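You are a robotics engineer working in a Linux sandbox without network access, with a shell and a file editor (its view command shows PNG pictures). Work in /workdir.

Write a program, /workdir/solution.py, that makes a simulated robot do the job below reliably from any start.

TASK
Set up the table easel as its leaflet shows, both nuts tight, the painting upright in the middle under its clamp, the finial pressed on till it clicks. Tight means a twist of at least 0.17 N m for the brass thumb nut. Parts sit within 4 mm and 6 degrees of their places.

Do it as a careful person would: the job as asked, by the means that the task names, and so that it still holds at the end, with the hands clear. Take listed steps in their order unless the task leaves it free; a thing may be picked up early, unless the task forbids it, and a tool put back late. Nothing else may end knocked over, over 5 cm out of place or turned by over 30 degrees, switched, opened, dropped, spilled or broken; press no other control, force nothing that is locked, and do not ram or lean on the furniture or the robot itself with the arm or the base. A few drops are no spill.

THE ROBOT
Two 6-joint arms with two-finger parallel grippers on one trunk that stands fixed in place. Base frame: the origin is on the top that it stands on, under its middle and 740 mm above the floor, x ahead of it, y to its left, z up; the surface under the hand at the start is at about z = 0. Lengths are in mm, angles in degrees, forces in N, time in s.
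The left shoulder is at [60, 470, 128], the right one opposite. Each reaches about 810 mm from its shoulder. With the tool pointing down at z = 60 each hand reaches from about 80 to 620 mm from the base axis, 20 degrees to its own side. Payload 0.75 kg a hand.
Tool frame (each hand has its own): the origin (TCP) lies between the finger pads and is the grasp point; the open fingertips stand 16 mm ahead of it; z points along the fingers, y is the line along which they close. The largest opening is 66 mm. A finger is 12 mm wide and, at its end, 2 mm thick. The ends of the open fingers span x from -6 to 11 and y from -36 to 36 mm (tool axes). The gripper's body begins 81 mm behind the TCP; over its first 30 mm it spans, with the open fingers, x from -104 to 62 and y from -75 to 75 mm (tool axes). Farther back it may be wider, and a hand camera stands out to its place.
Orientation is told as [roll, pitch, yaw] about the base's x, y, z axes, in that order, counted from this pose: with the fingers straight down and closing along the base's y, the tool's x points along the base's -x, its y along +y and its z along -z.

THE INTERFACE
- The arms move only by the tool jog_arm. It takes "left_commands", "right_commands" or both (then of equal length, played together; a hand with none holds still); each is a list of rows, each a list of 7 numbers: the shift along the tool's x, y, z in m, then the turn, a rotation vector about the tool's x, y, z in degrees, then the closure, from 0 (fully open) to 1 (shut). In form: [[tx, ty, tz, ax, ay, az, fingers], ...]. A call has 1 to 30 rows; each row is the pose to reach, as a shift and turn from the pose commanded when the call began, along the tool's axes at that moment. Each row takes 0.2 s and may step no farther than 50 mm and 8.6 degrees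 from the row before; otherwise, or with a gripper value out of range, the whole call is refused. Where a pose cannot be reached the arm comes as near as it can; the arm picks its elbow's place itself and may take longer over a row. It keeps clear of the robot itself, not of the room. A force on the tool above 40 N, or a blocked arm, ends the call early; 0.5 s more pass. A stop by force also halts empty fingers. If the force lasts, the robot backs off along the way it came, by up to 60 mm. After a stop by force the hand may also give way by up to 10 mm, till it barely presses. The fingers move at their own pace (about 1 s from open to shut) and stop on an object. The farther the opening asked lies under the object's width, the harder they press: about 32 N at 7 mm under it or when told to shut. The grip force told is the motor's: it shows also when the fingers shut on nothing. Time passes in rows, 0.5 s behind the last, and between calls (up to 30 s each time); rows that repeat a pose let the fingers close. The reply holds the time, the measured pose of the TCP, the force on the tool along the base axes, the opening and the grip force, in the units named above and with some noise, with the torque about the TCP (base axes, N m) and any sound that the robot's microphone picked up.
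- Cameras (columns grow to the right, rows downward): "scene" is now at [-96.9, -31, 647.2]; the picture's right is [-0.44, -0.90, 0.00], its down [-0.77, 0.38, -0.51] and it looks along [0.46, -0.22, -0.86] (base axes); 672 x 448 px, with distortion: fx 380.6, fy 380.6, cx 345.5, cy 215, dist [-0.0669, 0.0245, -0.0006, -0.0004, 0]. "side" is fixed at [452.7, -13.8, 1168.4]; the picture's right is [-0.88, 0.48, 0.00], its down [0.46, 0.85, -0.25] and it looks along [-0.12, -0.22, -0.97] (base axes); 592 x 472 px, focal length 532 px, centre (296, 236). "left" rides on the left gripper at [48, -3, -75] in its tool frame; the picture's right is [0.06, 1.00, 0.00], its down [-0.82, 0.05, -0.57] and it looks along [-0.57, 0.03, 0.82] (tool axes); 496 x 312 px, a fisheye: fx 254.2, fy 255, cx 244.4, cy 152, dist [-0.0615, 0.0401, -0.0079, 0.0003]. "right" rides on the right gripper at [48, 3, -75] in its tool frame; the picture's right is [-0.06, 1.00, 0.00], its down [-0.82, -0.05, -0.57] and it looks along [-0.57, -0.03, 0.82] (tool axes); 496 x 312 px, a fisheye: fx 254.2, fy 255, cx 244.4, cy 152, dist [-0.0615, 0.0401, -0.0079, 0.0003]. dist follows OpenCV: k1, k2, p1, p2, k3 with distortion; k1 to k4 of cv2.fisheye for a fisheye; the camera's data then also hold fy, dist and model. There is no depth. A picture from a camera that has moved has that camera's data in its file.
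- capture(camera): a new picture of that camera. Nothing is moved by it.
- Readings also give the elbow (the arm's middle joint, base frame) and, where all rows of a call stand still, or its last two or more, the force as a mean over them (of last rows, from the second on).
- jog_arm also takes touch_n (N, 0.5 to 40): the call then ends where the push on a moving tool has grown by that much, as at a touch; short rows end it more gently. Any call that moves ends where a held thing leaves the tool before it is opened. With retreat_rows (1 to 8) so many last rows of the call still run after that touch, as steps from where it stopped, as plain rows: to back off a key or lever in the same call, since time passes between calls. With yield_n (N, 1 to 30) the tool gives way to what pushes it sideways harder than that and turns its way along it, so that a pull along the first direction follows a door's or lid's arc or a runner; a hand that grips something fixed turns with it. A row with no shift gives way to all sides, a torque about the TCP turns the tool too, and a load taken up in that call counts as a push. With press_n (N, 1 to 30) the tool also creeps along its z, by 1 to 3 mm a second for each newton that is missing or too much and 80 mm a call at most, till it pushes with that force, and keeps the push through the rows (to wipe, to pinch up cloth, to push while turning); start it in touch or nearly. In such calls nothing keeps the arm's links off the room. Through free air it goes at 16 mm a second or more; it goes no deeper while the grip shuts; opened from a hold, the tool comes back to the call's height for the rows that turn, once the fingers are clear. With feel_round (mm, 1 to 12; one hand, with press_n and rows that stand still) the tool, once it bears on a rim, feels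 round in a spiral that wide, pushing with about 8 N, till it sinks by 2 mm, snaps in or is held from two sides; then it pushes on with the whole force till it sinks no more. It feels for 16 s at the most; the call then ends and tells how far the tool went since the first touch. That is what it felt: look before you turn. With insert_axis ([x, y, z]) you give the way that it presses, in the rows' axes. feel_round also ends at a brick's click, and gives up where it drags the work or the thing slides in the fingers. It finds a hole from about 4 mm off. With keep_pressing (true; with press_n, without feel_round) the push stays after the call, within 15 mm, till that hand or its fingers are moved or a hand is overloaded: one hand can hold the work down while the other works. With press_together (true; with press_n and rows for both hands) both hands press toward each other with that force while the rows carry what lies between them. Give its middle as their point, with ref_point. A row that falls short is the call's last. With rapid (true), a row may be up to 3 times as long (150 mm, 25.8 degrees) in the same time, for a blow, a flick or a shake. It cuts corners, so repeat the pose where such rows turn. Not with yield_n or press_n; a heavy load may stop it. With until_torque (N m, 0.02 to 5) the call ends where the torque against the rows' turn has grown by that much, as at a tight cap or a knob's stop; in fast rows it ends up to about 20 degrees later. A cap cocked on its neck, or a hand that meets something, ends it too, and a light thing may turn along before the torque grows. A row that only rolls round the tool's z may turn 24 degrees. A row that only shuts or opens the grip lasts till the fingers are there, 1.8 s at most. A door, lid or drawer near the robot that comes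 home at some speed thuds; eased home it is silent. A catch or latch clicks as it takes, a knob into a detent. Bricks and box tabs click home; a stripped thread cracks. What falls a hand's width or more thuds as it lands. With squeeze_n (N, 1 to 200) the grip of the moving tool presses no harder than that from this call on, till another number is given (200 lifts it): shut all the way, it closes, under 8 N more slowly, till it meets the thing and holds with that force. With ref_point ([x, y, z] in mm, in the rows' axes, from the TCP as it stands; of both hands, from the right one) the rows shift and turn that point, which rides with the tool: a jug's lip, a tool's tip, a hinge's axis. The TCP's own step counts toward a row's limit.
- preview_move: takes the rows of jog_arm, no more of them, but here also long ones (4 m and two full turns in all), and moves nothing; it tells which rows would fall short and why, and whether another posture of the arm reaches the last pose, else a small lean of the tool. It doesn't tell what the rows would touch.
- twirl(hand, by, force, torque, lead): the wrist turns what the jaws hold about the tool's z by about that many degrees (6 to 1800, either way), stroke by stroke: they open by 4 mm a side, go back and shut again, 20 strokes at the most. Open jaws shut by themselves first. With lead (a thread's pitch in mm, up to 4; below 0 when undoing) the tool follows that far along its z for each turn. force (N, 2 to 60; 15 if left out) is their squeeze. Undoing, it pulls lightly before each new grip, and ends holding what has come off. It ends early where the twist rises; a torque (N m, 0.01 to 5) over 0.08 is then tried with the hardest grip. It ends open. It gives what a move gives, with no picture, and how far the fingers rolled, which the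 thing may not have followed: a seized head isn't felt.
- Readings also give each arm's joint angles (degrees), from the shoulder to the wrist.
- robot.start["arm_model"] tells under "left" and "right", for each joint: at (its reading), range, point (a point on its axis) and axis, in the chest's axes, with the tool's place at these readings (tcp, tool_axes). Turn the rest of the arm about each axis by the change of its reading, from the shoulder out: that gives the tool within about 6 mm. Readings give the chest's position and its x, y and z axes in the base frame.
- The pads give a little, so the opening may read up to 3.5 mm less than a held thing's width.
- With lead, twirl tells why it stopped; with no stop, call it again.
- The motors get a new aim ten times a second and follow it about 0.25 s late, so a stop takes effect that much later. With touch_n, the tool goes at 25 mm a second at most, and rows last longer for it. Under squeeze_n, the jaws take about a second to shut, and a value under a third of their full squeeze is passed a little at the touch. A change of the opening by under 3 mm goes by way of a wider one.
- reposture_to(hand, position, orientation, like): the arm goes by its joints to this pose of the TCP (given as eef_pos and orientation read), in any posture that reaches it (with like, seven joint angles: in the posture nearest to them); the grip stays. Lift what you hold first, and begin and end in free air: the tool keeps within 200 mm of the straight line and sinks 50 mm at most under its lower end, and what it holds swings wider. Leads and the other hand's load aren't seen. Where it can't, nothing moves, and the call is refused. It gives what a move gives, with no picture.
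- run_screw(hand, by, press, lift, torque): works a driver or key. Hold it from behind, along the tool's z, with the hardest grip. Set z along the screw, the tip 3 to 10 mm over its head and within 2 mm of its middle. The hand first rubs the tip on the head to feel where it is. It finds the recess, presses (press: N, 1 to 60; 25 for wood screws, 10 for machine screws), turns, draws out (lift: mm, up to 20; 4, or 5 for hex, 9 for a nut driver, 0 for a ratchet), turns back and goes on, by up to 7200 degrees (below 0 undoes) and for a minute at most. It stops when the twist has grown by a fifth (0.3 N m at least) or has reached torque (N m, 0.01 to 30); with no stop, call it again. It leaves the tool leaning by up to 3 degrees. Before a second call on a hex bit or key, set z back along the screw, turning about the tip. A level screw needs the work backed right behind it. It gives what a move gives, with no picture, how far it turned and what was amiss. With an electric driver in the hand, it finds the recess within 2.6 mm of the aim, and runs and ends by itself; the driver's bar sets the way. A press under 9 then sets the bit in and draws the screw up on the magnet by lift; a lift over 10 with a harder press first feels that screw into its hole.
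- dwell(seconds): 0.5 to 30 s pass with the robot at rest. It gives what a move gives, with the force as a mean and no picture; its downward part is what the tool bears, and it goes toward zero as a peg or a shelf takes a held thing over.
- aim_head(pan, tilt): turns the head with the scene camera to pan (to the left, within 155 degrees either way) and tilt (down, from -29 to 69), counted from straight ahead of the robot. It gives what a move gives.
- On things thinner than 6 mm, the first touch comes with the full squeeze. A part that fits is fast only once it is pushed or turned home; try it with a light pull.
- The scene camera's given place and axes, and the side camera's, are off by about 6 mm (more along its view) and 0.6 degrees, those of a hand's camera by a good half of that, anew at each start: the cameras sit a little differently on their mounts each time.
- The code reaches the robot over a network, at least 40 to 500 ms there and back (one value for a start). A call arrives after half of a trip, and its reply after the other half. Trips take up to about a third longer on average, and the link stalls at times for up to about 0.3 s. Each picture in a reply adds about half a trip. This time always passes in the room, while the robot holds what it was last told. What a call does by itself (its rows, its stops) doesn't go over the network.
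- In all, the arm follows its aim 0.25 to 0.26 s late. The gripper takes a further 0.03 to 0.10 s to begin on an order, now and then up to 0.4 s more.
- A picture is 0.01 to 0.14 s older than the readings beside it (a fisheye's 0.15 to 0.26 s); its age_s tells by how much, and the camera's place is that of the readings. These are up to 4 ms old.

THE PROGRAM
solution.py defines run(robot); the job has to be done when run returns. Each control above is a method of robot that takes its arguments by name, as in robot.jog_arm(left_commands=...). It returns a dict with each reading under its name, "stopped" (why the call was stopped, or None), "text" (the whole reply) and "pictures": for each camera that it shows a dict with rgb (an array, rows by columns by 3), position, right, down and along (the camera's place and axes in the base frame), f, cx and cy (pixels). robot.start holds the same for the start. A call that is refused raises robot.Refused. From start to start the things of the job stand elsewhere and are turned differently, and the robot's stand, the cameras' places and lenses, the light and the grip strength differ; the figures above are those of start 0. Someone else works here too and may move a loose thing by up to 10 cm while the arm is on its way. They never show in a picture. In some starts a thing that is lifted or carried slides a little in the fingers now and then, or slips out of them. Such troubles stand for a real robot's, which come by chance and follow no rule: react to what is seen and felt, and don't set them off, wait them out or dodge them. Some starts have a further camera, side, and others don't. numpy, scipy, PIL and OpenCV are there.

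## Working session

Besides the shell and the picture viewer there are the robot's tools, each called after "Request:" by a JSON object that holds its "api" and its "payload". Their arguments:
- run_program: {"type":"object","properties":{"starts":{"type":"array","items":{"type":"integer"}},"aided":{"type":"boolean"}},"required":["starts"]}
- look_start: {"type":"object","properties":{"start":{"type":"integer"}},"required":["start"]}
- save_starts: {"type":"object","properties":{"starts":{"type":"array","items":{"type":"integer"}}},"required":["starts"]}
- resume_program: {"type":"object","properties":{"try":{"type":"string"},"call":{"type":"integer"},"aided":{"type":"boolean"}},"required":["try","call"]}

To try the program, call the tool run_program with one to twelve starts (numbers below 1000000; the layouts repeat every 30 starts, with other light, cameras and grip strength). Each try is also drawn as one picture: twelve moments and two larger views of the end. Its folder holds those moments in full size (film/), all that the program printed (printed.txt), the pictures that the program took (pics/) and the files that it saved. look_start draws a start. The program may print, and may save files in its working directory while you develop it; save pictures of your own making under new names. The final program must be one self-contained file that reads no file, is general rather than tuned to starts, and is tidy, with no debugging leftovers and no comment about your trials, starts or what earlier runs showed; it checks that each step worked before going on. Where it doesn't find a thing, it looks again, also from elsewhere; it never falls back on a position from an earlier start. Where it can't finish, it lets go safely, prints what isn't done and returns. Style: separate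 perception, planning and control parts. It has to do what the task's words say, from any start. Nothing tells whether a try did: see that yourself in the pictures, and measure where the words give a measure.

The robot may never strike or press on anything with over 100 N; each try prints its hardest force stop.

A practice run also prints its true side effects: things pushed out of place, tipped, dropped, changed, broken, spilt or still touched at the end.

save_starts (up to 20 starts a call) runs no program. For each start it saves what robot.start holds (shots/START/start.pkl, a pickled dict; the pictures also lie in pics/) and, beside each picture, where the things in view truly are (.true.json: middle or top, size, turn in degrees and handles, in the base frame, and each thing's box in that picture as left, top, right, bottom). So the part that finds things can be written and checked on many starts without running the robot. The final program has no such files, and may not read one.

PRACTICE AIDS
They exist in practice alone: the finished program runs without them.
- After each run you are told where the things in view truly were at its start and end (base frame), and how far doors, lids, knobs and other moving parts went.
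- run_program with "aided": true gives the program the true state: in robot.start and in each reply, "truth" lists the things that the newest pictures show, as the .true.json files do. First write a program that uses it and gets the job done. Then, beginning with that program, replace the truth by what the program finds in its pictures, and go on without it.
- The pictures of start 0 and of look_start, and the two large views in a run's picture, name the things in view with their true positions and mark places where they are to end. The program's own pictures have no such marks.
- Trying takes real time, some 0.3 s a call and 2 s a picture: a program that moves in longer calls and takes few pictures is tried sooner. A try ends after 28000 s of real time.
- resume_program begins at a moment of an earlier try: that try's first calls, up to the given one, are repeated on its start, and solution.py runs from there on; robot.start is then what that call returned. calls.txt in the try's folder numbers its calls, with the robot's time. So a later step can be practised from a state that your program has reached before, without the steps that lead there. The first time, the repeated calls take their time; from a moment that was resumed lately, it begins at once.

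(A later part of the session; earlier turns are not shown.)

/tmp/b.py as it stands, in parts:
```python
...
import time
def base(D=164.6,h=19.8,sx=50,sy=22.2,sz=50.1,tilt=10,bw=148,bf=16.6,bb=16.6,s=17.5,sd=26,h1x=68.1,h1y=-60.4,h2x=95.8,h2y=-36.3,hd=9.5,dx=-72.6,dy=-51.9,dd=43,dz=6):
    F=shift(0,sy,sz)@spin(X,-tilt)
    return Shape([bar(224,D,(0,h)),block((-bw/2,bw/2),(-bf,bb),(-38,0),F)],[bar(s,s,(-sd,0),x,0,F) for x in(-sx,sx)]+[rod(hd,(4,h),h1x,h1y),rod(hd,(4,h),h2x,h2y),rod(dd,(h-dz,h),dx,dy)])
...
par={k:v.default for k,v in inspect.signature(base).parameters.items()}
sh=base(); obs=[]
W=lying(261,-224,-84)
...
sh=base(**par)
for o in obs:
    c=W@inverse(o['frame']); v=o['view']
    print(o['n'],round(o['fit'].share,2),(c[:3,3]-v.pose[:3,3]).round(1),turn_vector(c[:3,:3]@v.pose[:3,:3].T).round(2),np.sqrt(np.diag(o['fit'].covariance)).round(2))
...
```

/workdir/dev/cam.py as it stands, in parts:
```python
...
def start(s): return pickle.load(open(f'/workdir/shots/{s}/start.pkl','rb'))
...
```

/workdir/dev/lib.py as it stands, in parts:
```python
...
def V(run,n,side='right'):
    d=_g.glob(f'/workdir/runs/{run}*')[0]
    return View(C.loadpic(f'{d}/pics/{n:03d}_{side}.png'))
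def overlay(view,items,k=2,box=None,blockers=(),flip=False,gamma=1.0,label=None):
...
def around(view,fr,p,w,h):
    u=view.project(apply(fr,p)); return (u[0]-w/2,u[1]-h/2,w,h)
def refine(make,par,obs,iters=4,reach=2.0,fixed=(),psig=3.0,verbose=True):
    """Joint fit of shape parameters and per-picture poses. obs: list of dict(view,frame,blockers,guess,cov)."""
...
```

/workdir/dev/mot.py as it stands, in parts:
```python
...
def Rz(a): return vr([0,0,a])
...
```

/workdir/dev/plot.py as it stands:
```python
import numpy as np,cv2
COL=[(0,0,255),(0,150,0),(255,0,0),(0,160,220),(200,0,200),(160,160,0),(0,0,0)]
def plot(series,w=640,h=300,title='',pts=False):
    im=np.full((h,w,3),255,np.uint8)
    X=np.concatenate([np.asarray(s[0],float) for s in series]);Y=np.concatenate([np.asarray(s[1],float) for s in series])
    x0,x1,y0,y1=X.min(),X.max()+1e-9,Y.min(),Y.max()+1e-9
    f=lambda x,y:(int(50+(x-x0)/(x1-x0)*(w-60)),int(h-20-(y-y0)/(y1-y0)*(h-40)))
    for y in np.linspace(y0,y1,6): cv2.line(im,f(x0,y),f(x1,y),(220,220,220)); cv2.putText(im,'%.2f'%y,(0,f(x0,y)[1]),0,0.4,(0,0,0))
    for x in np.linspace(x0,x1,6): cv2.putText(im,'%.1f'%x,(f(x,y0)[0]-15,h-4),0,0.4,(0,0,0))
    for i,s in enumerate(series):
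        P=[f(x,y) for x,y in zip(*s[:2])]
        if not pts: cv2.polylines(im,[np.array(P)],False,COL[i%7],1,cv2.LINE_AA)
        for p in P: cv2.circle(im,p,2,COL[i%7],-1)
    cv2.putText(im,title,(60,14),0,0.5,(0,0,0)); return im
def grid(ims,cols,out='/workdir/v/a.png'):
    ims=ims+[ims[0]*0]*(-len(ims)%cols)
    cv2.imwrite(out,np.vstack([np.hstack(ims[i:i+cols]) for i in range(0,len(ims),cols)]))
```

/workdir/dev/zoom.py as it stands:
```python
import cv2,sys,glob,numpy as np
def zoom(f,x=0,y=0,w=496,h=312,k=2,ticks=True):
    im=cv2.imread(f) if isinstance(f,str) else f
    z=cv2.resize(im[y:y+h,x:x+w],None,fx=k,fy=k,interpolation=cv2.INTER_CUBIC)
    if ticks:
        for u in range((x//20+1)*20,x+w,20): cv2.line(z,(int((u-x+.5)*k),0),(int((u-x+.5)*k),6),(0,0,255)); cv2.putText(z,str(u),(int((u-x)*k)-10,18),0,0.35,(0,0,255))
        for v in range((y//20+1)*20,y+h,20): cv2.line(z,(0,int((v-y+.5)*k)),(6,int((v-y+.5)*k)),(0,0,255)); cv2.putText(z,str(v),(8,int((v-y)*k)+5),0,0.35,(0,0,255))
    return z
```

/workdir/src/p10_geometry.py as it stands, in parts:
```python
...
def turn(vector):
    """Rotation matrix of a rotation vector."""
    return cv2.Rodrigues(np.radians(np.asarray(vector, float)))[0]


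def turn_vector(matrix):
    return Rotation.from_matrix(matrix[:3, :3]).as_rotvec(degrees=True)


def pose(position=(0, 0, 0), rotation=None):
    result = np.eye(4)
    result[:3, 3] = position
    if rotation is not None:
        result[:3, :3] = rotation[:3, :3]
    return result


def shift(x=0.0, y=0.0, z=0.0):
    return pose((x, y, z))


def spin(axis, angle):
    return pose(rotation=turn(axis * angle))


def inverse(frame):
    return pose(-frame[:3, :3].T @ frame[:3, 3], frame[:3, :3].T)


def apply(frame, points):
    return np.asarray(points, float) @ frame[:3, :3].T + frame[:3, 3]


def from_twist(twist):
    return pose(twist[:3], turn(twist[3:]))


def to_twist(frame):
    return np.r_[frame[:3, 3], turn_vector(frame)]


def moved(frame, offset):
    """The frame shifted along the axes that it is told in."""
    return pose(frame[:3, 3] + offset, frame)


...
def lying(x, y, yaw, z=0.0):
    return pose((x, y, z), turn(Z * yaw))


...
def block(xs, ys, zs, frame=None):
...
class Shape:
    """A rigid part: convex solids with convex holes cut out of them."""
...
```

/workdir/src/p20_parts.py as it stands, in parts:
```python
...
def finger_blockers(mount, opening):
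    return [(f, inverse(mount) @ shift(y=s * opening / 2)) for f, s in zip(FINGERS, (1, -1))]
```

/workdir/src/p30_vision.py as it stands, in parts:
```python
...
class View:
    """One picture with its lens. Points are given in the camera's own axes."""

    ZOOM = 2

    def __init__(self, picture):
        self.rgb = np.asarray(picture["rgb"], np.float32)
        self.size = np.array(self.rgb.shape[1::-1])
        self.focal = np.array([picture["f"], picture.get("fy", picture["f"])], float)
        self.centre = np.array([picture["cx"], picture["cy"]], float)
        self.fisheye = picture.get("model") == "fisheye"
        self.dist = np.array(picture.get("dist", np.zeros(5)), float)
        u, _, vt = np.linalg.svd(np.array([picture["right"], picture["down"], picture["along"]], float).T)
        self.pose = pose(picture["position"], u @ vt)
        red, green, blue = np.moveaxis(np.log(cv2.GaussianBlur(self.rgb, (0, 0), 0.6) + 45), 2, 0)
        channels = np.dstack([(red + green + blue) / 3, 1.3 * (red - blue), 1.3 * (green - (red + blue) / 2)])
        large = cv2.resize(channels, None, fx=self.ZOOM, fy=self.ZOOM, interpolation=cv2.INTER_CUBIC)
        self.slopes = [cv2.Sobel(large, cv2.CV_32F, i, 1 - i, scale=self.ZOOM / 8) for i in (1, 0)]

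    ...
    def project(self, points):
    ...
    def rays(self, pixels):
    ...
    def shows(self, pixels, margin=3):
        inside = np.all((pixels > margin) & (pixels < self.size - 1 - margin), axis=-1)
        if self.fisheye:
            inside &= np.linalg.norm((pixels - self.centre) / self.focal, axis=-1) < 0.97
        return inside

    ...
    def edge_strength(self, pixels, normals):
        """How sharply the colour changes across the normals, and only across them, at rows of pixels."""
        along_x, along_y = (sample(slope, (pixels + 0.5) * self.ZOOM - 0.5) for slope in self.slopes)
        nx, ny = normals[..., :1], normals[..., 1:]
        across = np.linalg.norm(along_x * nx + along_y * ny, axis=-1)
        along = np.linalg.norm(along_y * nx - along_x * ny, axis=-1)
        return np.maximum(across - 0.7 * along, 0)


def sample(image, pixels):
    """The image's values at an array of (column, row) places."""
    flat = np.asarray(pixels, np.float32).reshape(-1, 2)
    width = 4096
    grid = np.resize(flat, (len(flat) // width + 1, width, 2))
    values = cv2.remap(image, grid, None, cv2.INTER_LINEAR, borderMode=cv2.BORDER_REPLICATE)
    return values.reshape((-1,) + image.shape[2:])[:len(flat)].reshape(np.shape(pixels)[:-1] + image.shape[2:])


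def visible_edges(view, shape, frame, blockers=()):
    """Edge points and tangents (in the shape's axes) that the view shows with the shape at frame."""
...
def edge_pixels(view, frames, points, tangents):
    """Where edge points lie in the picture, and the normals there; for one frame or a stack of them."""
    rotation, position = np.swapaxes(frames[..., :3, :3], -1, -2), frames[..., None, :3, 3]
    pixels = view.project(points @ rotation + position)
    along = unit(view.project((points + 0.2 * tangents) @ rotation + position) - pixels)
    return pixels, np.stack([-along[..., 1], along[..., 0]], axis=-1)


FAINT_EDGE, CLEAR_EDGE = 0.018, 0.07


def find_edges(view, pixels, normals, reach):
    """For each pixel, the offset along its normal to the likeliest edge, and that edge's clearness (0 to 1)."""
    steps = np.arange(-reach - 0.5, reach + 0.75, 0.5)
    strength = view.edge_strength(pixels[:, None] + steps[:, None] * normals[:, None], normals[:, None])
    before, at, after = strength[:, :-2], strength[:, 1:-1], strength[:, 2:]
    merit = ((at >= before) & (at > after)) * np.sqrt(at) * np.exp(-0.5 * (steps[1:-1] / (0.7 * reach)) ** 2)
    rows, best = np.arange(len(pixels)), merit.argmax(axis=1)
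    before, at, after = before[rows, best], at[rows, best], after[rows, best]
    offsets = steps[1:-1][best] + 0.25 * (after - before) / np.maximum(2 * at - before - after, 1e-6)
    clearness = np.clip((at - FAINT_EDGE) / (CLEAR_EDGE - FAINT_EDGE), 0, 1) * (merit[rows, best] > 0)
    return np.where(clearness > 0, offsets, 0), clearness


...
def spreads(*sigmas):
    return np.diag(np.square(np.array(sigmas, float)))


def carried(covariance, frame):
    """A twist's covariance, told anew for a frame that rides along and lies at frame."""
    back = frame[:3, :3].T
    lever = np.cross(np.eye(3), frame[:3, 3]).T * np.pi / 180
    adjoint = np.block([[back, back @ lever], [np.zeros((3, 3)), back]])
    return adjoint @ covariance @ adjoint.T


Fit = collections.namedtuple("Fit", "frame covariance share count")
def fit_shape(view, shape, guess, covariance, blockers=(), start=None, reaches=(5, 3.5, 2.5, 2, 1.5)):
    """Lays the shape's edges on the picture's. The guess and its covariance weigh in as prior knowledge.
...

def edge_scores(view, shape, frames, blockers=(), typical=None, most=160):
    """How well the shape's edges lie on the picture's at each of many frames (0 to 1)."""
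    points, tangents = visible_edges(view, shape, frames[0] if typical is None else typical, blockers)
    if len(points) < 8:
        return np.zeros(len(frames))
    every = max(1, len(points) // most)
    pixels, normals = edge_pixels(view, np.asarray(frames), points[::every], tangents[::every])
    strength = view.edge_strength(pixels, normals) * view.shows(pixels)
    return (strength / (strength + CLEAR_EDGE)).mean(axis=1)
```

View /workdir/v/a.png

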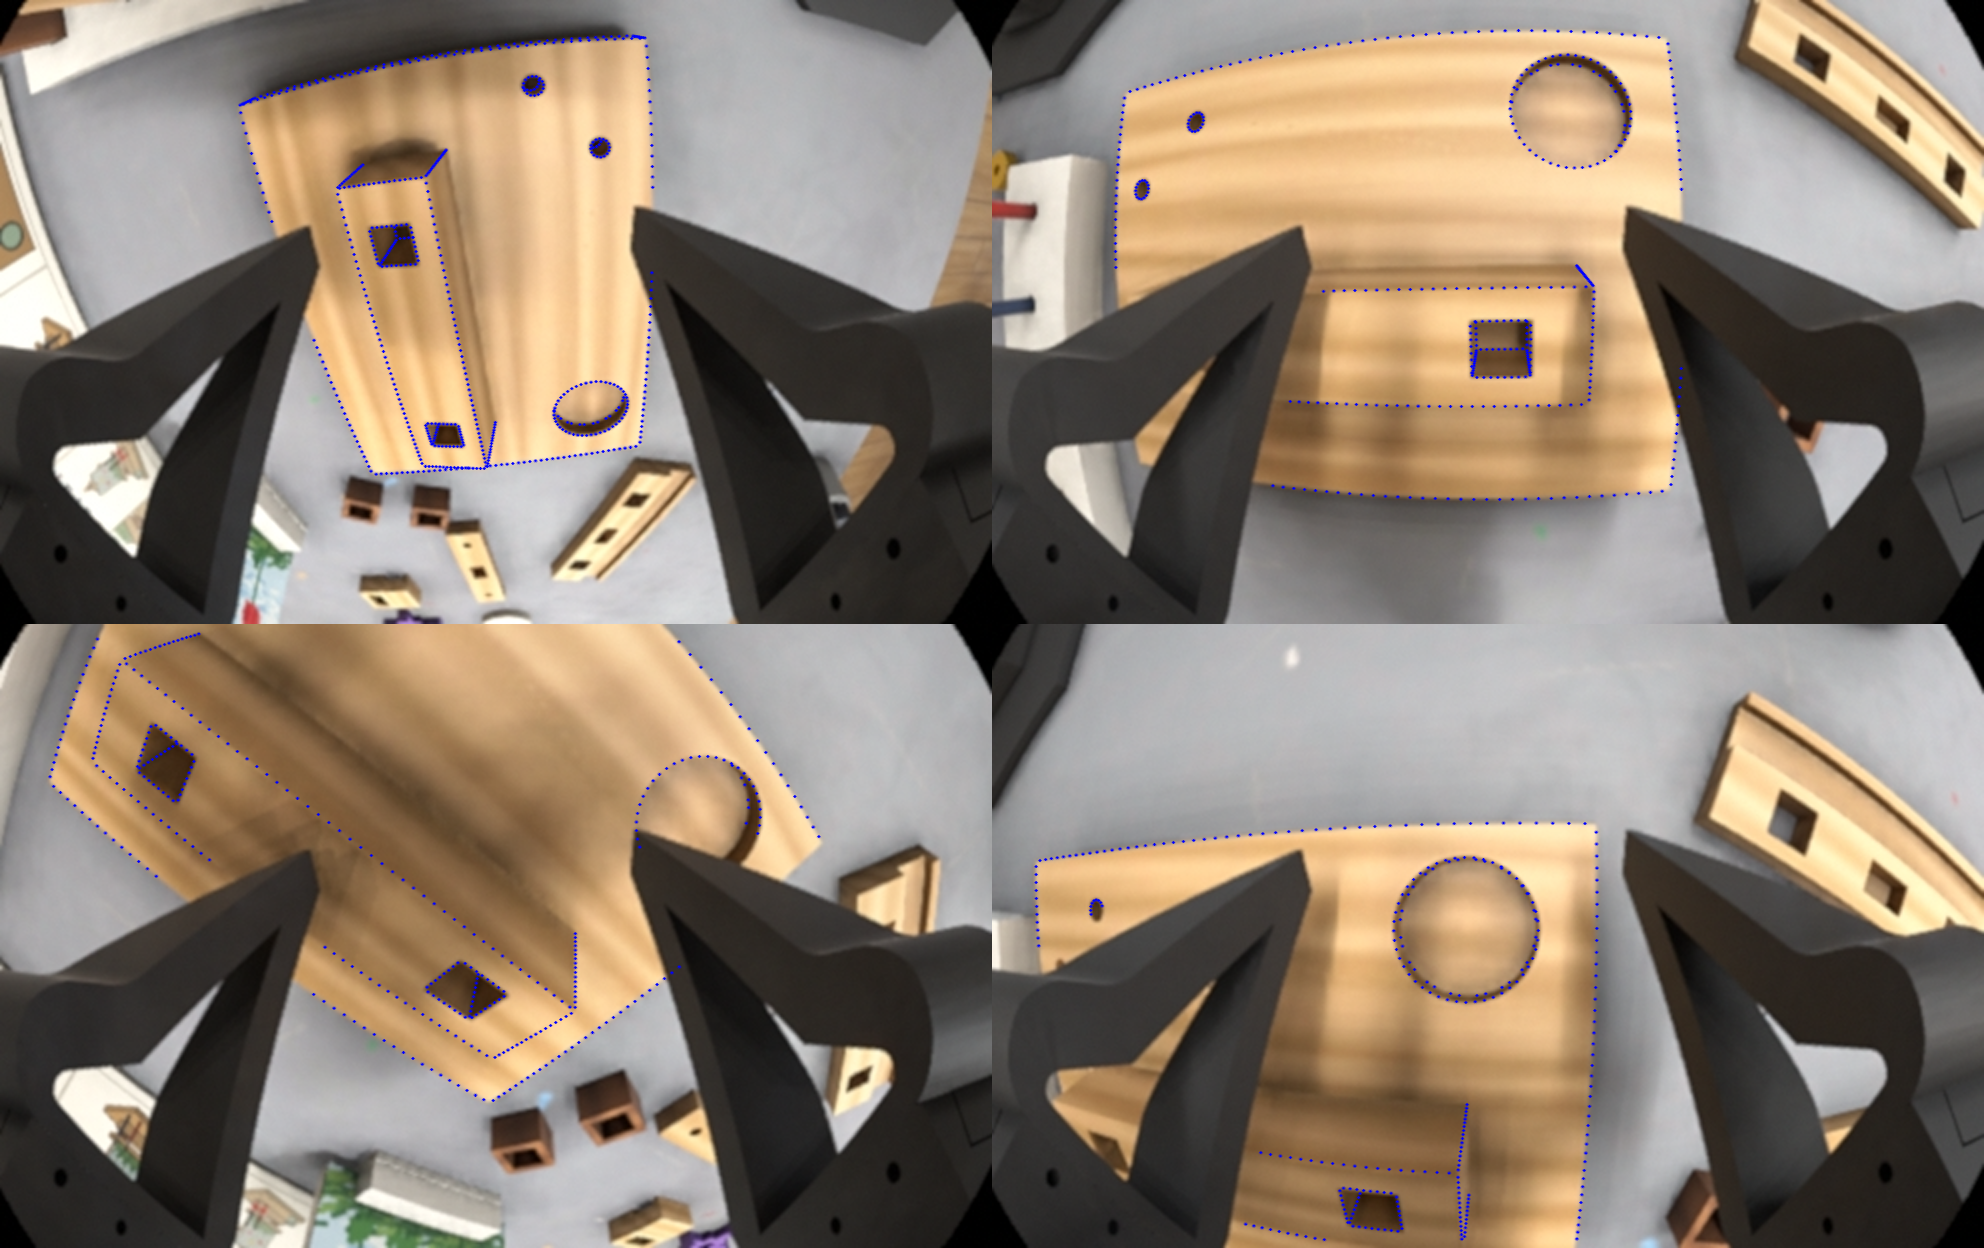

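```bash
cd /workdir; python3 - <<'E'
import re
s=open('src/p30_vision.py').read()
s=s.replace('''        red, green, blue = np.moveaxis(np.log(cv2.GaussianBlur(self.rgb, (0, 0), 0.6) + 45), 2, 0)
        channels = np.dstack([(red + green + blue) / 3, 1.3 * (red - blue), 1.3 * (green - (red + blue) / 2)])
''','''        red, green, blue = np.moveaxis(cv2.GaussianBlur((self.rgb / 255) ** self.GAMMA, (0, 0), 0.6), 2, 0)
        channels = np.dstack([(red + green + blue) / 3, red - blue, green - (red + blue) / 2])
        self.level = self.GAMMA * (cv2.GaussianBlur(channels[..., 0], (0, 0), 1.5) + 0.18 ** self.GAMMA)
''').replace("    ZOOM = 2\n","    ZOOM = 2\n    GAMMA = 2.2\n")
s=s.replace('''    strength = view.edge_strength(pixels[:, None] + steps[:, None] * normals[:, None], normals[:, None])
    before, at, after = strength[:, :-2], strength[:, 1:-1], strength[:, 2:]
    merit = ((at >= before) & (at > after)) * np.sqrt(at) *''','''    places = pixels[:, None] + steps[:, None] * normals[:, None]
    strength = view.edge_strength(places, normals[:, None])
    before, at, after = strength[:, :-2], strength[:, 1:-1], strength[:, 2:]
    contrast = at / sample(view.level, places[:, 1:-1])
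    merit = ((at >= before) & (at > after)) * np.sqrt(contrast) *''')
s=s.replace("np.clip((at - FAINT_EDGE)","np.clip((contrast[rows, best] - FAINT_EDGE)")
s=s.replace("view.edge_strength(pixels, normals) * view.shows(pixels)","view.edge_strength(pixels, normals) / sample(view.level, pixels) * view.shows(pixels)")
open('src/p30_vision.py','w').write(s)
s=open('/tmp/b.py').read()
s=s.replace("sh=base(); obs=[]","View.GAMMA=float(sys.argv[1]); sh=base(); obs=[]").replace("for o in obs:\n    c=","print(np.mean([o['fit'].share for o in obs]))\nfor o in obs[:0]:\n    c=").replace("h1x=68.1","h1x=67.7").replace("dx=-72.6","dx=-74.6").replace("dz=6","dz=8.5")
open('/tmp/b.py','w').write(s)
E
for g in 1.0 1.6 2.2 2.8; do python3 /tmp/b.py $g; done
```

```text
0.04405093193054199
D=164.73(0.14)  h=19.37(0.23)  sx=49.85(0.07)  sy=22.46(0.13)  sz=49.31(0.25)  tilt=9.42(0.19)  bw=149.17(0.15)  bf=16.90(0.07)  bb=16.85(0.09)  s=16.43(0.07)  sd=23.92(0.55)  h1x=67.86(0.11)  h1y=-60.41(0.12)  h2x=95.77(0.12)  h2y=-36.39(0.14)  hd=8.30(0.10)  dx=-74.82(0.08)  dy=-52.33(0.09)  dd=41.46(0.09)  dz=9.82(0.24)
0.8432425268492185
0.04435610771179199
D=164.78(0.14)  h=19.62(0.23)  sx=49.91(0.06)  sy=22.43(0.13)  sz=49.60(0.25)  tilt=9.51(0.19)  bw=149.29(0.15)  bf=16.91(0.07)  bb=16.86(0.09)  s=16.73(0.07)  sd=24.02(0.53)  h1x=67.95(0.10)  h1y=-60.50(0.12)  h2x=95.89(0.12)  h2y=-36.47(0.14)  hd=8.62(0.10)  dx=-74.90(0.08)  dy=-52.42(0.09)  dd=41.64(0.09)  dz=10.40(0.25)
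0.8454625627865603
0.045862674713134766
D=164.79(0.14)  h=19.84(0.24)  sx=49.96(0.06)  sy=22.42(0.13)  sz=49.87(0.26)  tilt=9.57(0.18)  bw=149.38(0.15)  bf=16.91(0.07)  bb=16.86(0.09)  s=16.98(0.07)  sd=24.29(0.53)  h1x=68.02(0.10)  h1y=-60.56(0.12)  h2x=95.99(0.12)  h2y=-36.54(0.14)  hd=8.89(0.10)  dx=-74.97(0.07)  dy=-52.48(0.09)  dd=41.81(0.09)  dz=10.89(0.25)
0.8450302741250191
0.0483250617980957
D=164.77(0.14)  h=20.24(0.26)  sx=50.00(0.06)  sy=22.43(0.13)  sz=50.32(0.28)  tilt=9.66(0.18)  bw=149.45(0.15)  bf=16.91(0.07)  bb=16.86(0.09)  s=17.18(0.07)  sd=24.50(0.50)  h1x=68.07(0.10)  h1y=-60.61(0.12)  h2x=96.08(0.12)  h2y=-36.57(0.14)  hd=9.12(0.10)  dx=-75.03(0.07)  dy=-52.52(0.09)  dd=41.95(0.09)  dz=11.35(0.26)
0.843209280675916
```

```bash
cd /workdir; python3 - <<'E'
import sys; sys.path.insert(0,'dev')
from zoom import *; from plot import grid
def Z(n,x,y,side='right'): return zoom(cv2.imread(f'runs/005_start2/pics/{n:03d}_{side}.png')[::-1,::-1].copy(),x,y,160,120,4,False)
grid([Z(54,170,110),Z(79,170,60,'left'),Z(77,180,95,'left'),Z(8,150,50),Z(8,270,150),Z(64,170,85),Z(69,190,30),Z(69,190,130),Z(23,336,110)],3)
E
```

```text
(no output)
```

View /workdir/v/a.png

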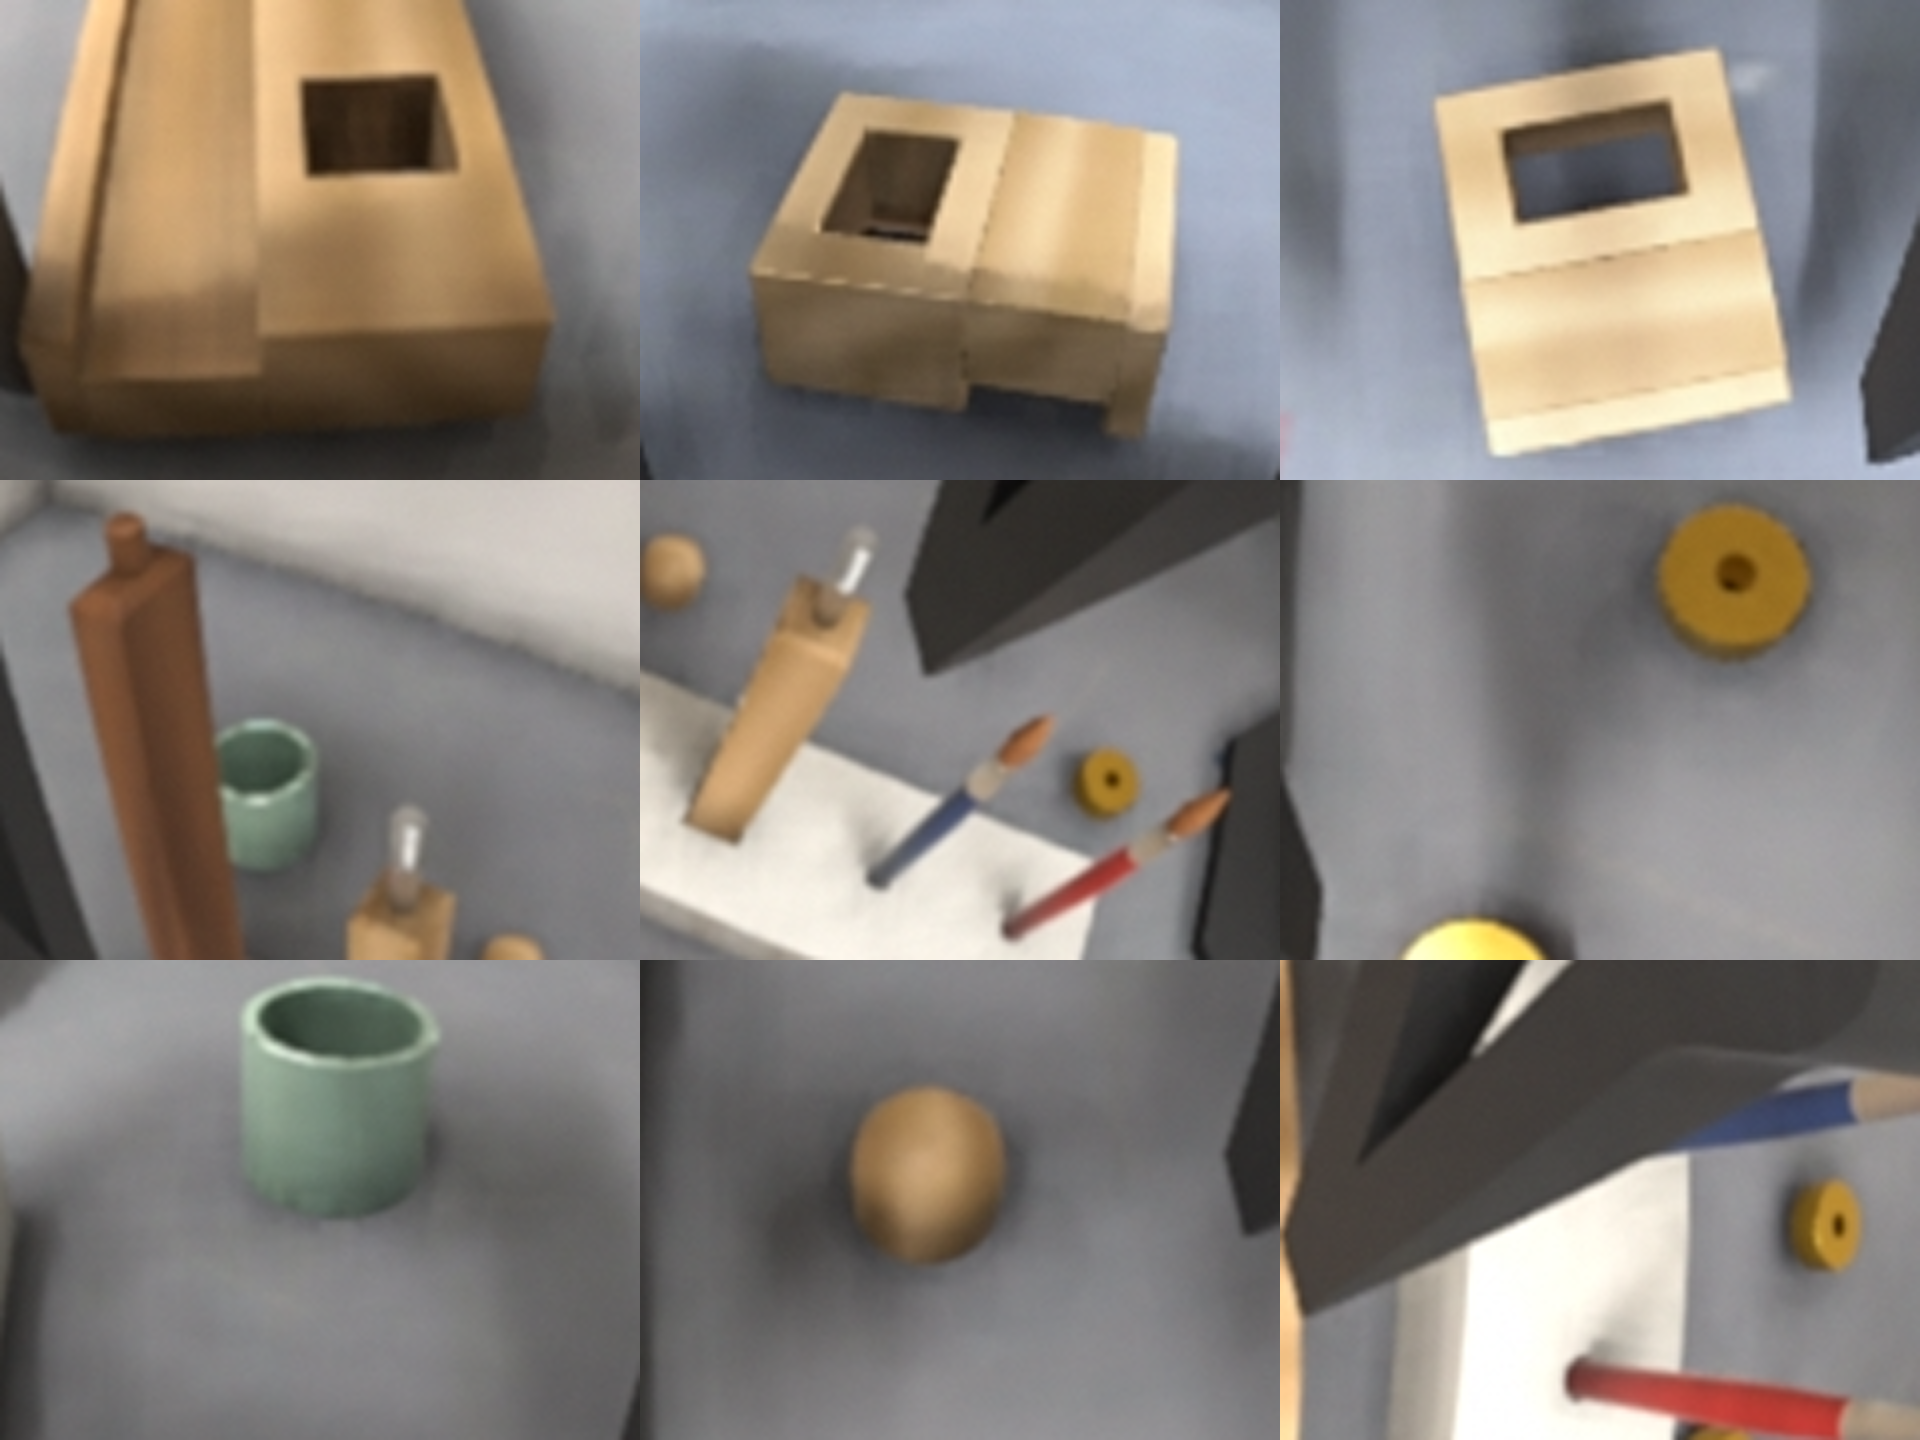

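```bash
cd /workdir; python3 - <<'E'
s=open('src/p30_vision.py').read()
s=s[:s.index("def edge_scores")]
s+='''def search_shape(view, shape, guess, covariance, blockers=(), tries=3):
    """Like fit_shape, for a guess that may be far off: slides and turns the edges over the picture first."""
    points, tangents = visible_edges(view, shape, guess, blockers)
    if len(points) < 8:
        return Fit(guess, covariance, 0.0, 0)
    every = max(1, len(points) // 130)
    points, tangents = points[::every], tangents[::every]
    middle = points.mean(axis=0)
    centre = apply(guess, middle)
    pixel = view.project(centre)
    nudged = [view.project(apply(guess @ from_twist(0.01 * twist), middle)) for twist in np.eye(6)]
    rates = (np.array(nudged) - pixel).T / 0.01
    scatter = rates @ covariance @ rates.T + np.eye(2)
    extent = np.minimum(3 * np.sqrt(np.diag(scatter)), 45)
    slides = np.stack(np.meshgrid(*(np.arange(-side, side + 1, 1.5) for side in extent)), axis=-1).reshape(-1, 2)
    likelihood = np.exp(-0.015 * np.einsum("ni,ij,nj->n", slides, np.linalg.inv(scatter), slides))
    lever = np.sqrt(np.mean(np.sum((points - middle)[:, :2] ** 2, axis=1))) * view.focal[0] / np.linalg.norm(centre)
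    step = np.degrees(2.0 / max(lever, 8))
    count = int(min(2.5 * np.sqrt(covariance[5, 5]), 45) / step)
    starts = []
    for yaw in np.arange(-count, count + 1) * step:
        frame = guess @ pose(middle) @ spin(Z, yaw) @ pose(-middle)
        pixels, normals = edge_pixels(view, frame, points, tangents)
        scores = view.edge_merit(pixels + slides[:, None], normals).mean(axis=1) * likelihood
        for _ in range(tries):
            best = scores.argmax()
            offset = view.rays(pixel + slides[best]) * np.linalg.norm(centre) - centre
            starts.append((scores[best], moved(frame, offset)))
            scores = scores * (np.linalg.norm(slides - slides[best], axis=1) > 4)
    starts.sort(key=lambda start: -start[0])
    fits = [fit_shape(view, shape, guess, covariance, blockers, frame) for _, frame in starts[:tries]]
    prior = np.linalg.inv(covariance)
    aways = [to_twist(inverse(guess) @ fit.frame) for fit in fits]
    return max(zip(fits, aways), key=lambda pair: pair[0].share - 0.003 * pair[1] @ prior @ pair[1])[0]
'''
s=s.replace('''def sample(image''','''FAINT_EDGE, CLEAR_EDGE = 0.018, 0.07


def sample(image''').replace('''FAINT_EDGE, CLEAR_EDGE = 0.018, 0.07


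def find_edges''','def find_edges')
s=s.replace('''        return np.maximum(across - 0.7 * along, 0)
''','''        return np.maximum(across - 0.7 * along, 0)

    def edge_merit(self, pixels, normals):
        contrast = self.edge_strength(pixels, normals) / sample(self.level, pixels)
        return contrast / (contrast + CLEAR_EDGE) * self.shows(pixels)
''')
open('src/p30_vision.py','w').write(s)
E
cat > /tmp/c.py <<'E'
import sys; sys.path.insert(0,'dev')
from lib import *
import time,inspect
def ledge(yb=-3,yl=-20.5,hz=9,lz=16,hy=11,s=18,sy=18,sx=50,pw=23,pd=13,py=11,pz=4,h=16):
    return Shape([block((-80,80),(yb,25),(0,h)),block((-80,80),(-25,yb),(0,hz)),block((-80,80),(-25,yl),(hz,lz))],[bar(s,sy,(0,h),x,hy) for x in(-sx,sx)]+[bar(pw,pd,(pz,h),0,py)])
def rail(D=27,hd=8,hy=0,sx=50,pw=23,pd=13,py=0,h=14):
    return Shape([bar(136,D,(0,h))],[rod(hd,(0,h),x,hy) for x in(-sx,sx)]+[bar(pw,pd,(0,h),0,py)])
def clamp(D=49,yb=-2,yl=-19.5,gz=6,pw=24,pd=14,py=11,h=20):
    return Shape([block((-20,20),(yb,D/2),(0,h)),block((-20,20),(yl,yb),(gz,h)),block((-20,20),(-D/2,yl),(0,h))],[bar(pw,pd,(0,h),0,py)])
def collar(s=18,h=22): return Shape([bar(26,26,(0,h))],[bar(s,s,(0,h))])
def do(make,W,pics,sig=(2,2,.3,.1,.1,2),crop=(160,120),fixed=()):
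    par={k:v.default for k,v in inspect.signature(make).parameters.items()}; sh=make(); obs=[]
    for n,side in pics:
        v=V('005',n,side); c=v.pose.copy()
        if side=='right': c[:3,:3]=turn([-1,0,2])@c[:3,:3]; c[:3,3]+=[-1,3,-2]
        g=inverse(c)@W; k=1 if side=='right' else 2; cov=carried(spreads(3,3,3,k,k,k),g)+spreads(*sig); bl=finger_blockers(NOMINAL_MOUNT[side],66)
        f=search_shape(v,sh,g,cov,bl); obs.append(dict(view=v,frame=f.frame,guess=g,cov=cov,blockers=bl,n=n))
    par=refine(make,par,obs,iters=6,reach=2.5,fixed=fixed); sh=make(**par)
    for o in obs:
        c=W@inverse(o['frame']); v=o['view']
        print('  ',o['n'],round(o['fit'].share,2),(c[:3,3]-v.pose[:3,3]).round(1),turn_vector(c[:3,:3]@v.pose[:3,:3].T).round(2))
    return [overlay(o['view'],[(sh,o['frame'])],k=2,box=around(o['view'],o['frame'],sh.centre,240,160),blockers=o['blockers'],flip=True) for o in obs]
if __name__=='__main__':
    ims=[]
    R='right';L='left'
    ims+=do(ledge,lying(162,0,-109),[(49,R),(52,R),(25,R),(32,R)])
    ims+=do(rail,lying(275,50,-83),[(56,R),(59,R),(44,R),(82,L)])
    ims+=do(clamp,lying(363,103,-79),[(77,L),(79,L),(82,L),(59,R)])
    ims+=do(collar,lying(303,-51,-103),[(42,R),(44,R),(56,R),(30,R)])
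    grid(ims,4)
E
python3 /tmp/c.py
```

```text
yb=-2.40(0.07)  yl=-20.10(0.08)  hz=10.15(0.33)  lz=16.30(0.32)  hy=11.07(0.08)  s=17.92(0.15)  sy=17.09(0.14)  sx=50.11(0.10)  pw=23.64(0.23)  pd=12.97(0.17)  py=10.96(0.09)  pz=4.84(0.44)  h=16.36(0.26)
   49 0.81 [-2.3  4.5  0.5] [-0.82 -0.52  1.16]
   52 0.84 [-3.2  0.8  1.8] [-0.96 -0.34  1.19]
   25 0.9 [-1.7  2.2 -1. ] [-0.34  0.51  1.1 ]
   32 0.92 [-0.7  2.9  0.4] [-0.4   0.6   1.46]
D=26.61(0.10)  hd=7.19(0.13)  hy=0.03(0.10)  sx=50.17(0.12)  pw=23.55(0.22)  pd=13.18(0.14)  py=-0.02(0.08)  h=13.70(0.20)
   56 0.95 [-2.3  1.9  0.5] [-1.12 -0.11  1.11]
   59 0.94 [-3.   3.8  1.4] [-1.03 -0.08  1.22]
   44 0.91 [-3.1  3.8  0.2] [-0.92 -0.61  1.06]
   82 0.83 [3.5 3.7 3.7] [ 0.98  1.37 -2.19]
D=48.82(0.18)  yb=-1.83(0.28)  yl=-19.67(0.24)  gz=5.43(0.27)  pw=23.86(0.20)  pd=13.74(0.14)  py=11.55(0.09)  h=18.76(0.20)
   77 0.8 [0.2 2.5 4.6] [ 0.22 -0.08 -2.28]
   79 0.93 [1.5 3.5 3.1] [ 1.82  0.2  -1.85]
   82 0.9 [1.8 2.9 3.4] [ 1.49  0.65 -1.85]
   59 0.91 [-0.1  2.5 -2.4] [-0.37 -0.34  2.15]
s=17.54(0.12)  h=21.49(0.28)
   42 0.95 [-1.8  1.   0.9] [-0.56  0.39  2.09]
   44 0.76 [-2.6  5.   0. ] [-1.25 -0.34  1.56]
   56 0.82 [-4.3  0.6  0.4] [-0.78 -0.61  1.5 ]
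   30 0.88 [-0.7  1.8 -0.8] [-0.88 -0.15  1.91]
```

View /workdir/v/a.png

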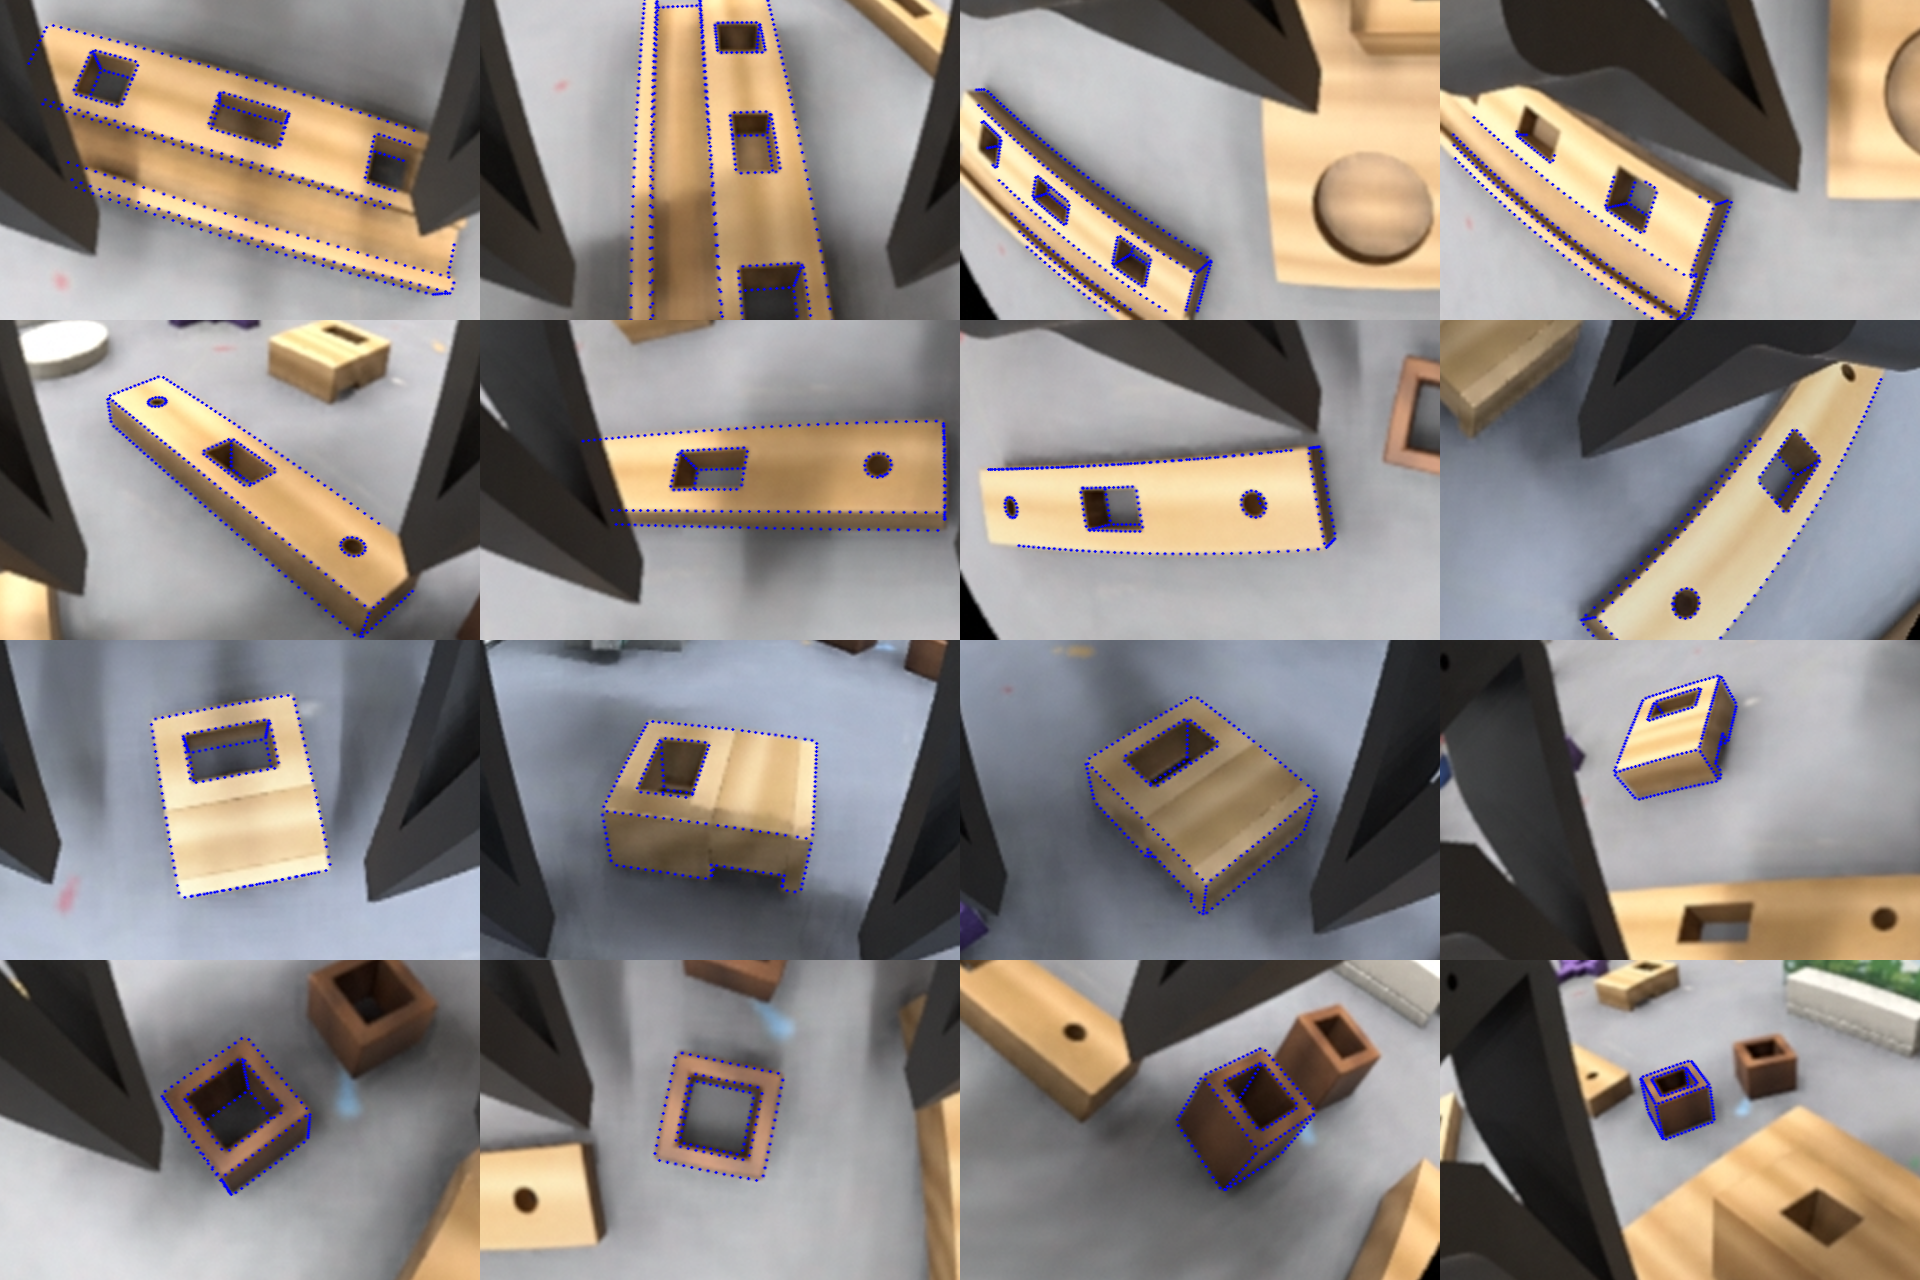

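```bash
cd /workdir; cat > /tmp/g.py <<'E'
import sys; sys.path.insert(0,'dev')
from lib import *
import kin,mot
body=Shape([block((-32,32),(-52,52),(-98,-81)),block((-20,20),(-22,22),(-165,-98)),block((-21,21),(-21,21),(-23,0),pose((-82.5,0,-104.6))@spin(Y,25)),block((-7,7),(-7,7),(-12,2),NOMINAL_MOUNT['right'])])
ims=[]
for n,yaw,o,d in ((21,0,66,(0,0,0)),(27,90,66,(0,0,0)),(33,90,20,(0,0,0))):
    v=V('006_start23',n,'left'); T=pose((250,-172,255),mot.Rz(yaw)@mot.DOWN); g=inverse(v.pose)@T
    tips=Shape([block((-1,9),(s*o/2-1,s*o/2+1),(10,18)) for s in (1,-1)])
    u=v.project(apply(g,[[4,0,18]]))[0]; want={21:(495-255,311-237),27:(495-243,311-227),33:(495-254,311-228)}[n]
    a,b=v.rays(u),v.rays(np.array(want)); g=pose(rotation=turn(np.degrees(np.cross(a,b))))@g
    ims.append(overlay(v,[(body,g),(tips,g),(FINGERS[0],g@shift(y=o/2))],k=3,box=(140,60,220,252),flip=True,gamma=0.6))
grid(ims,3)
E
python3 /tmp/g.py
```

```text
(no output)
```

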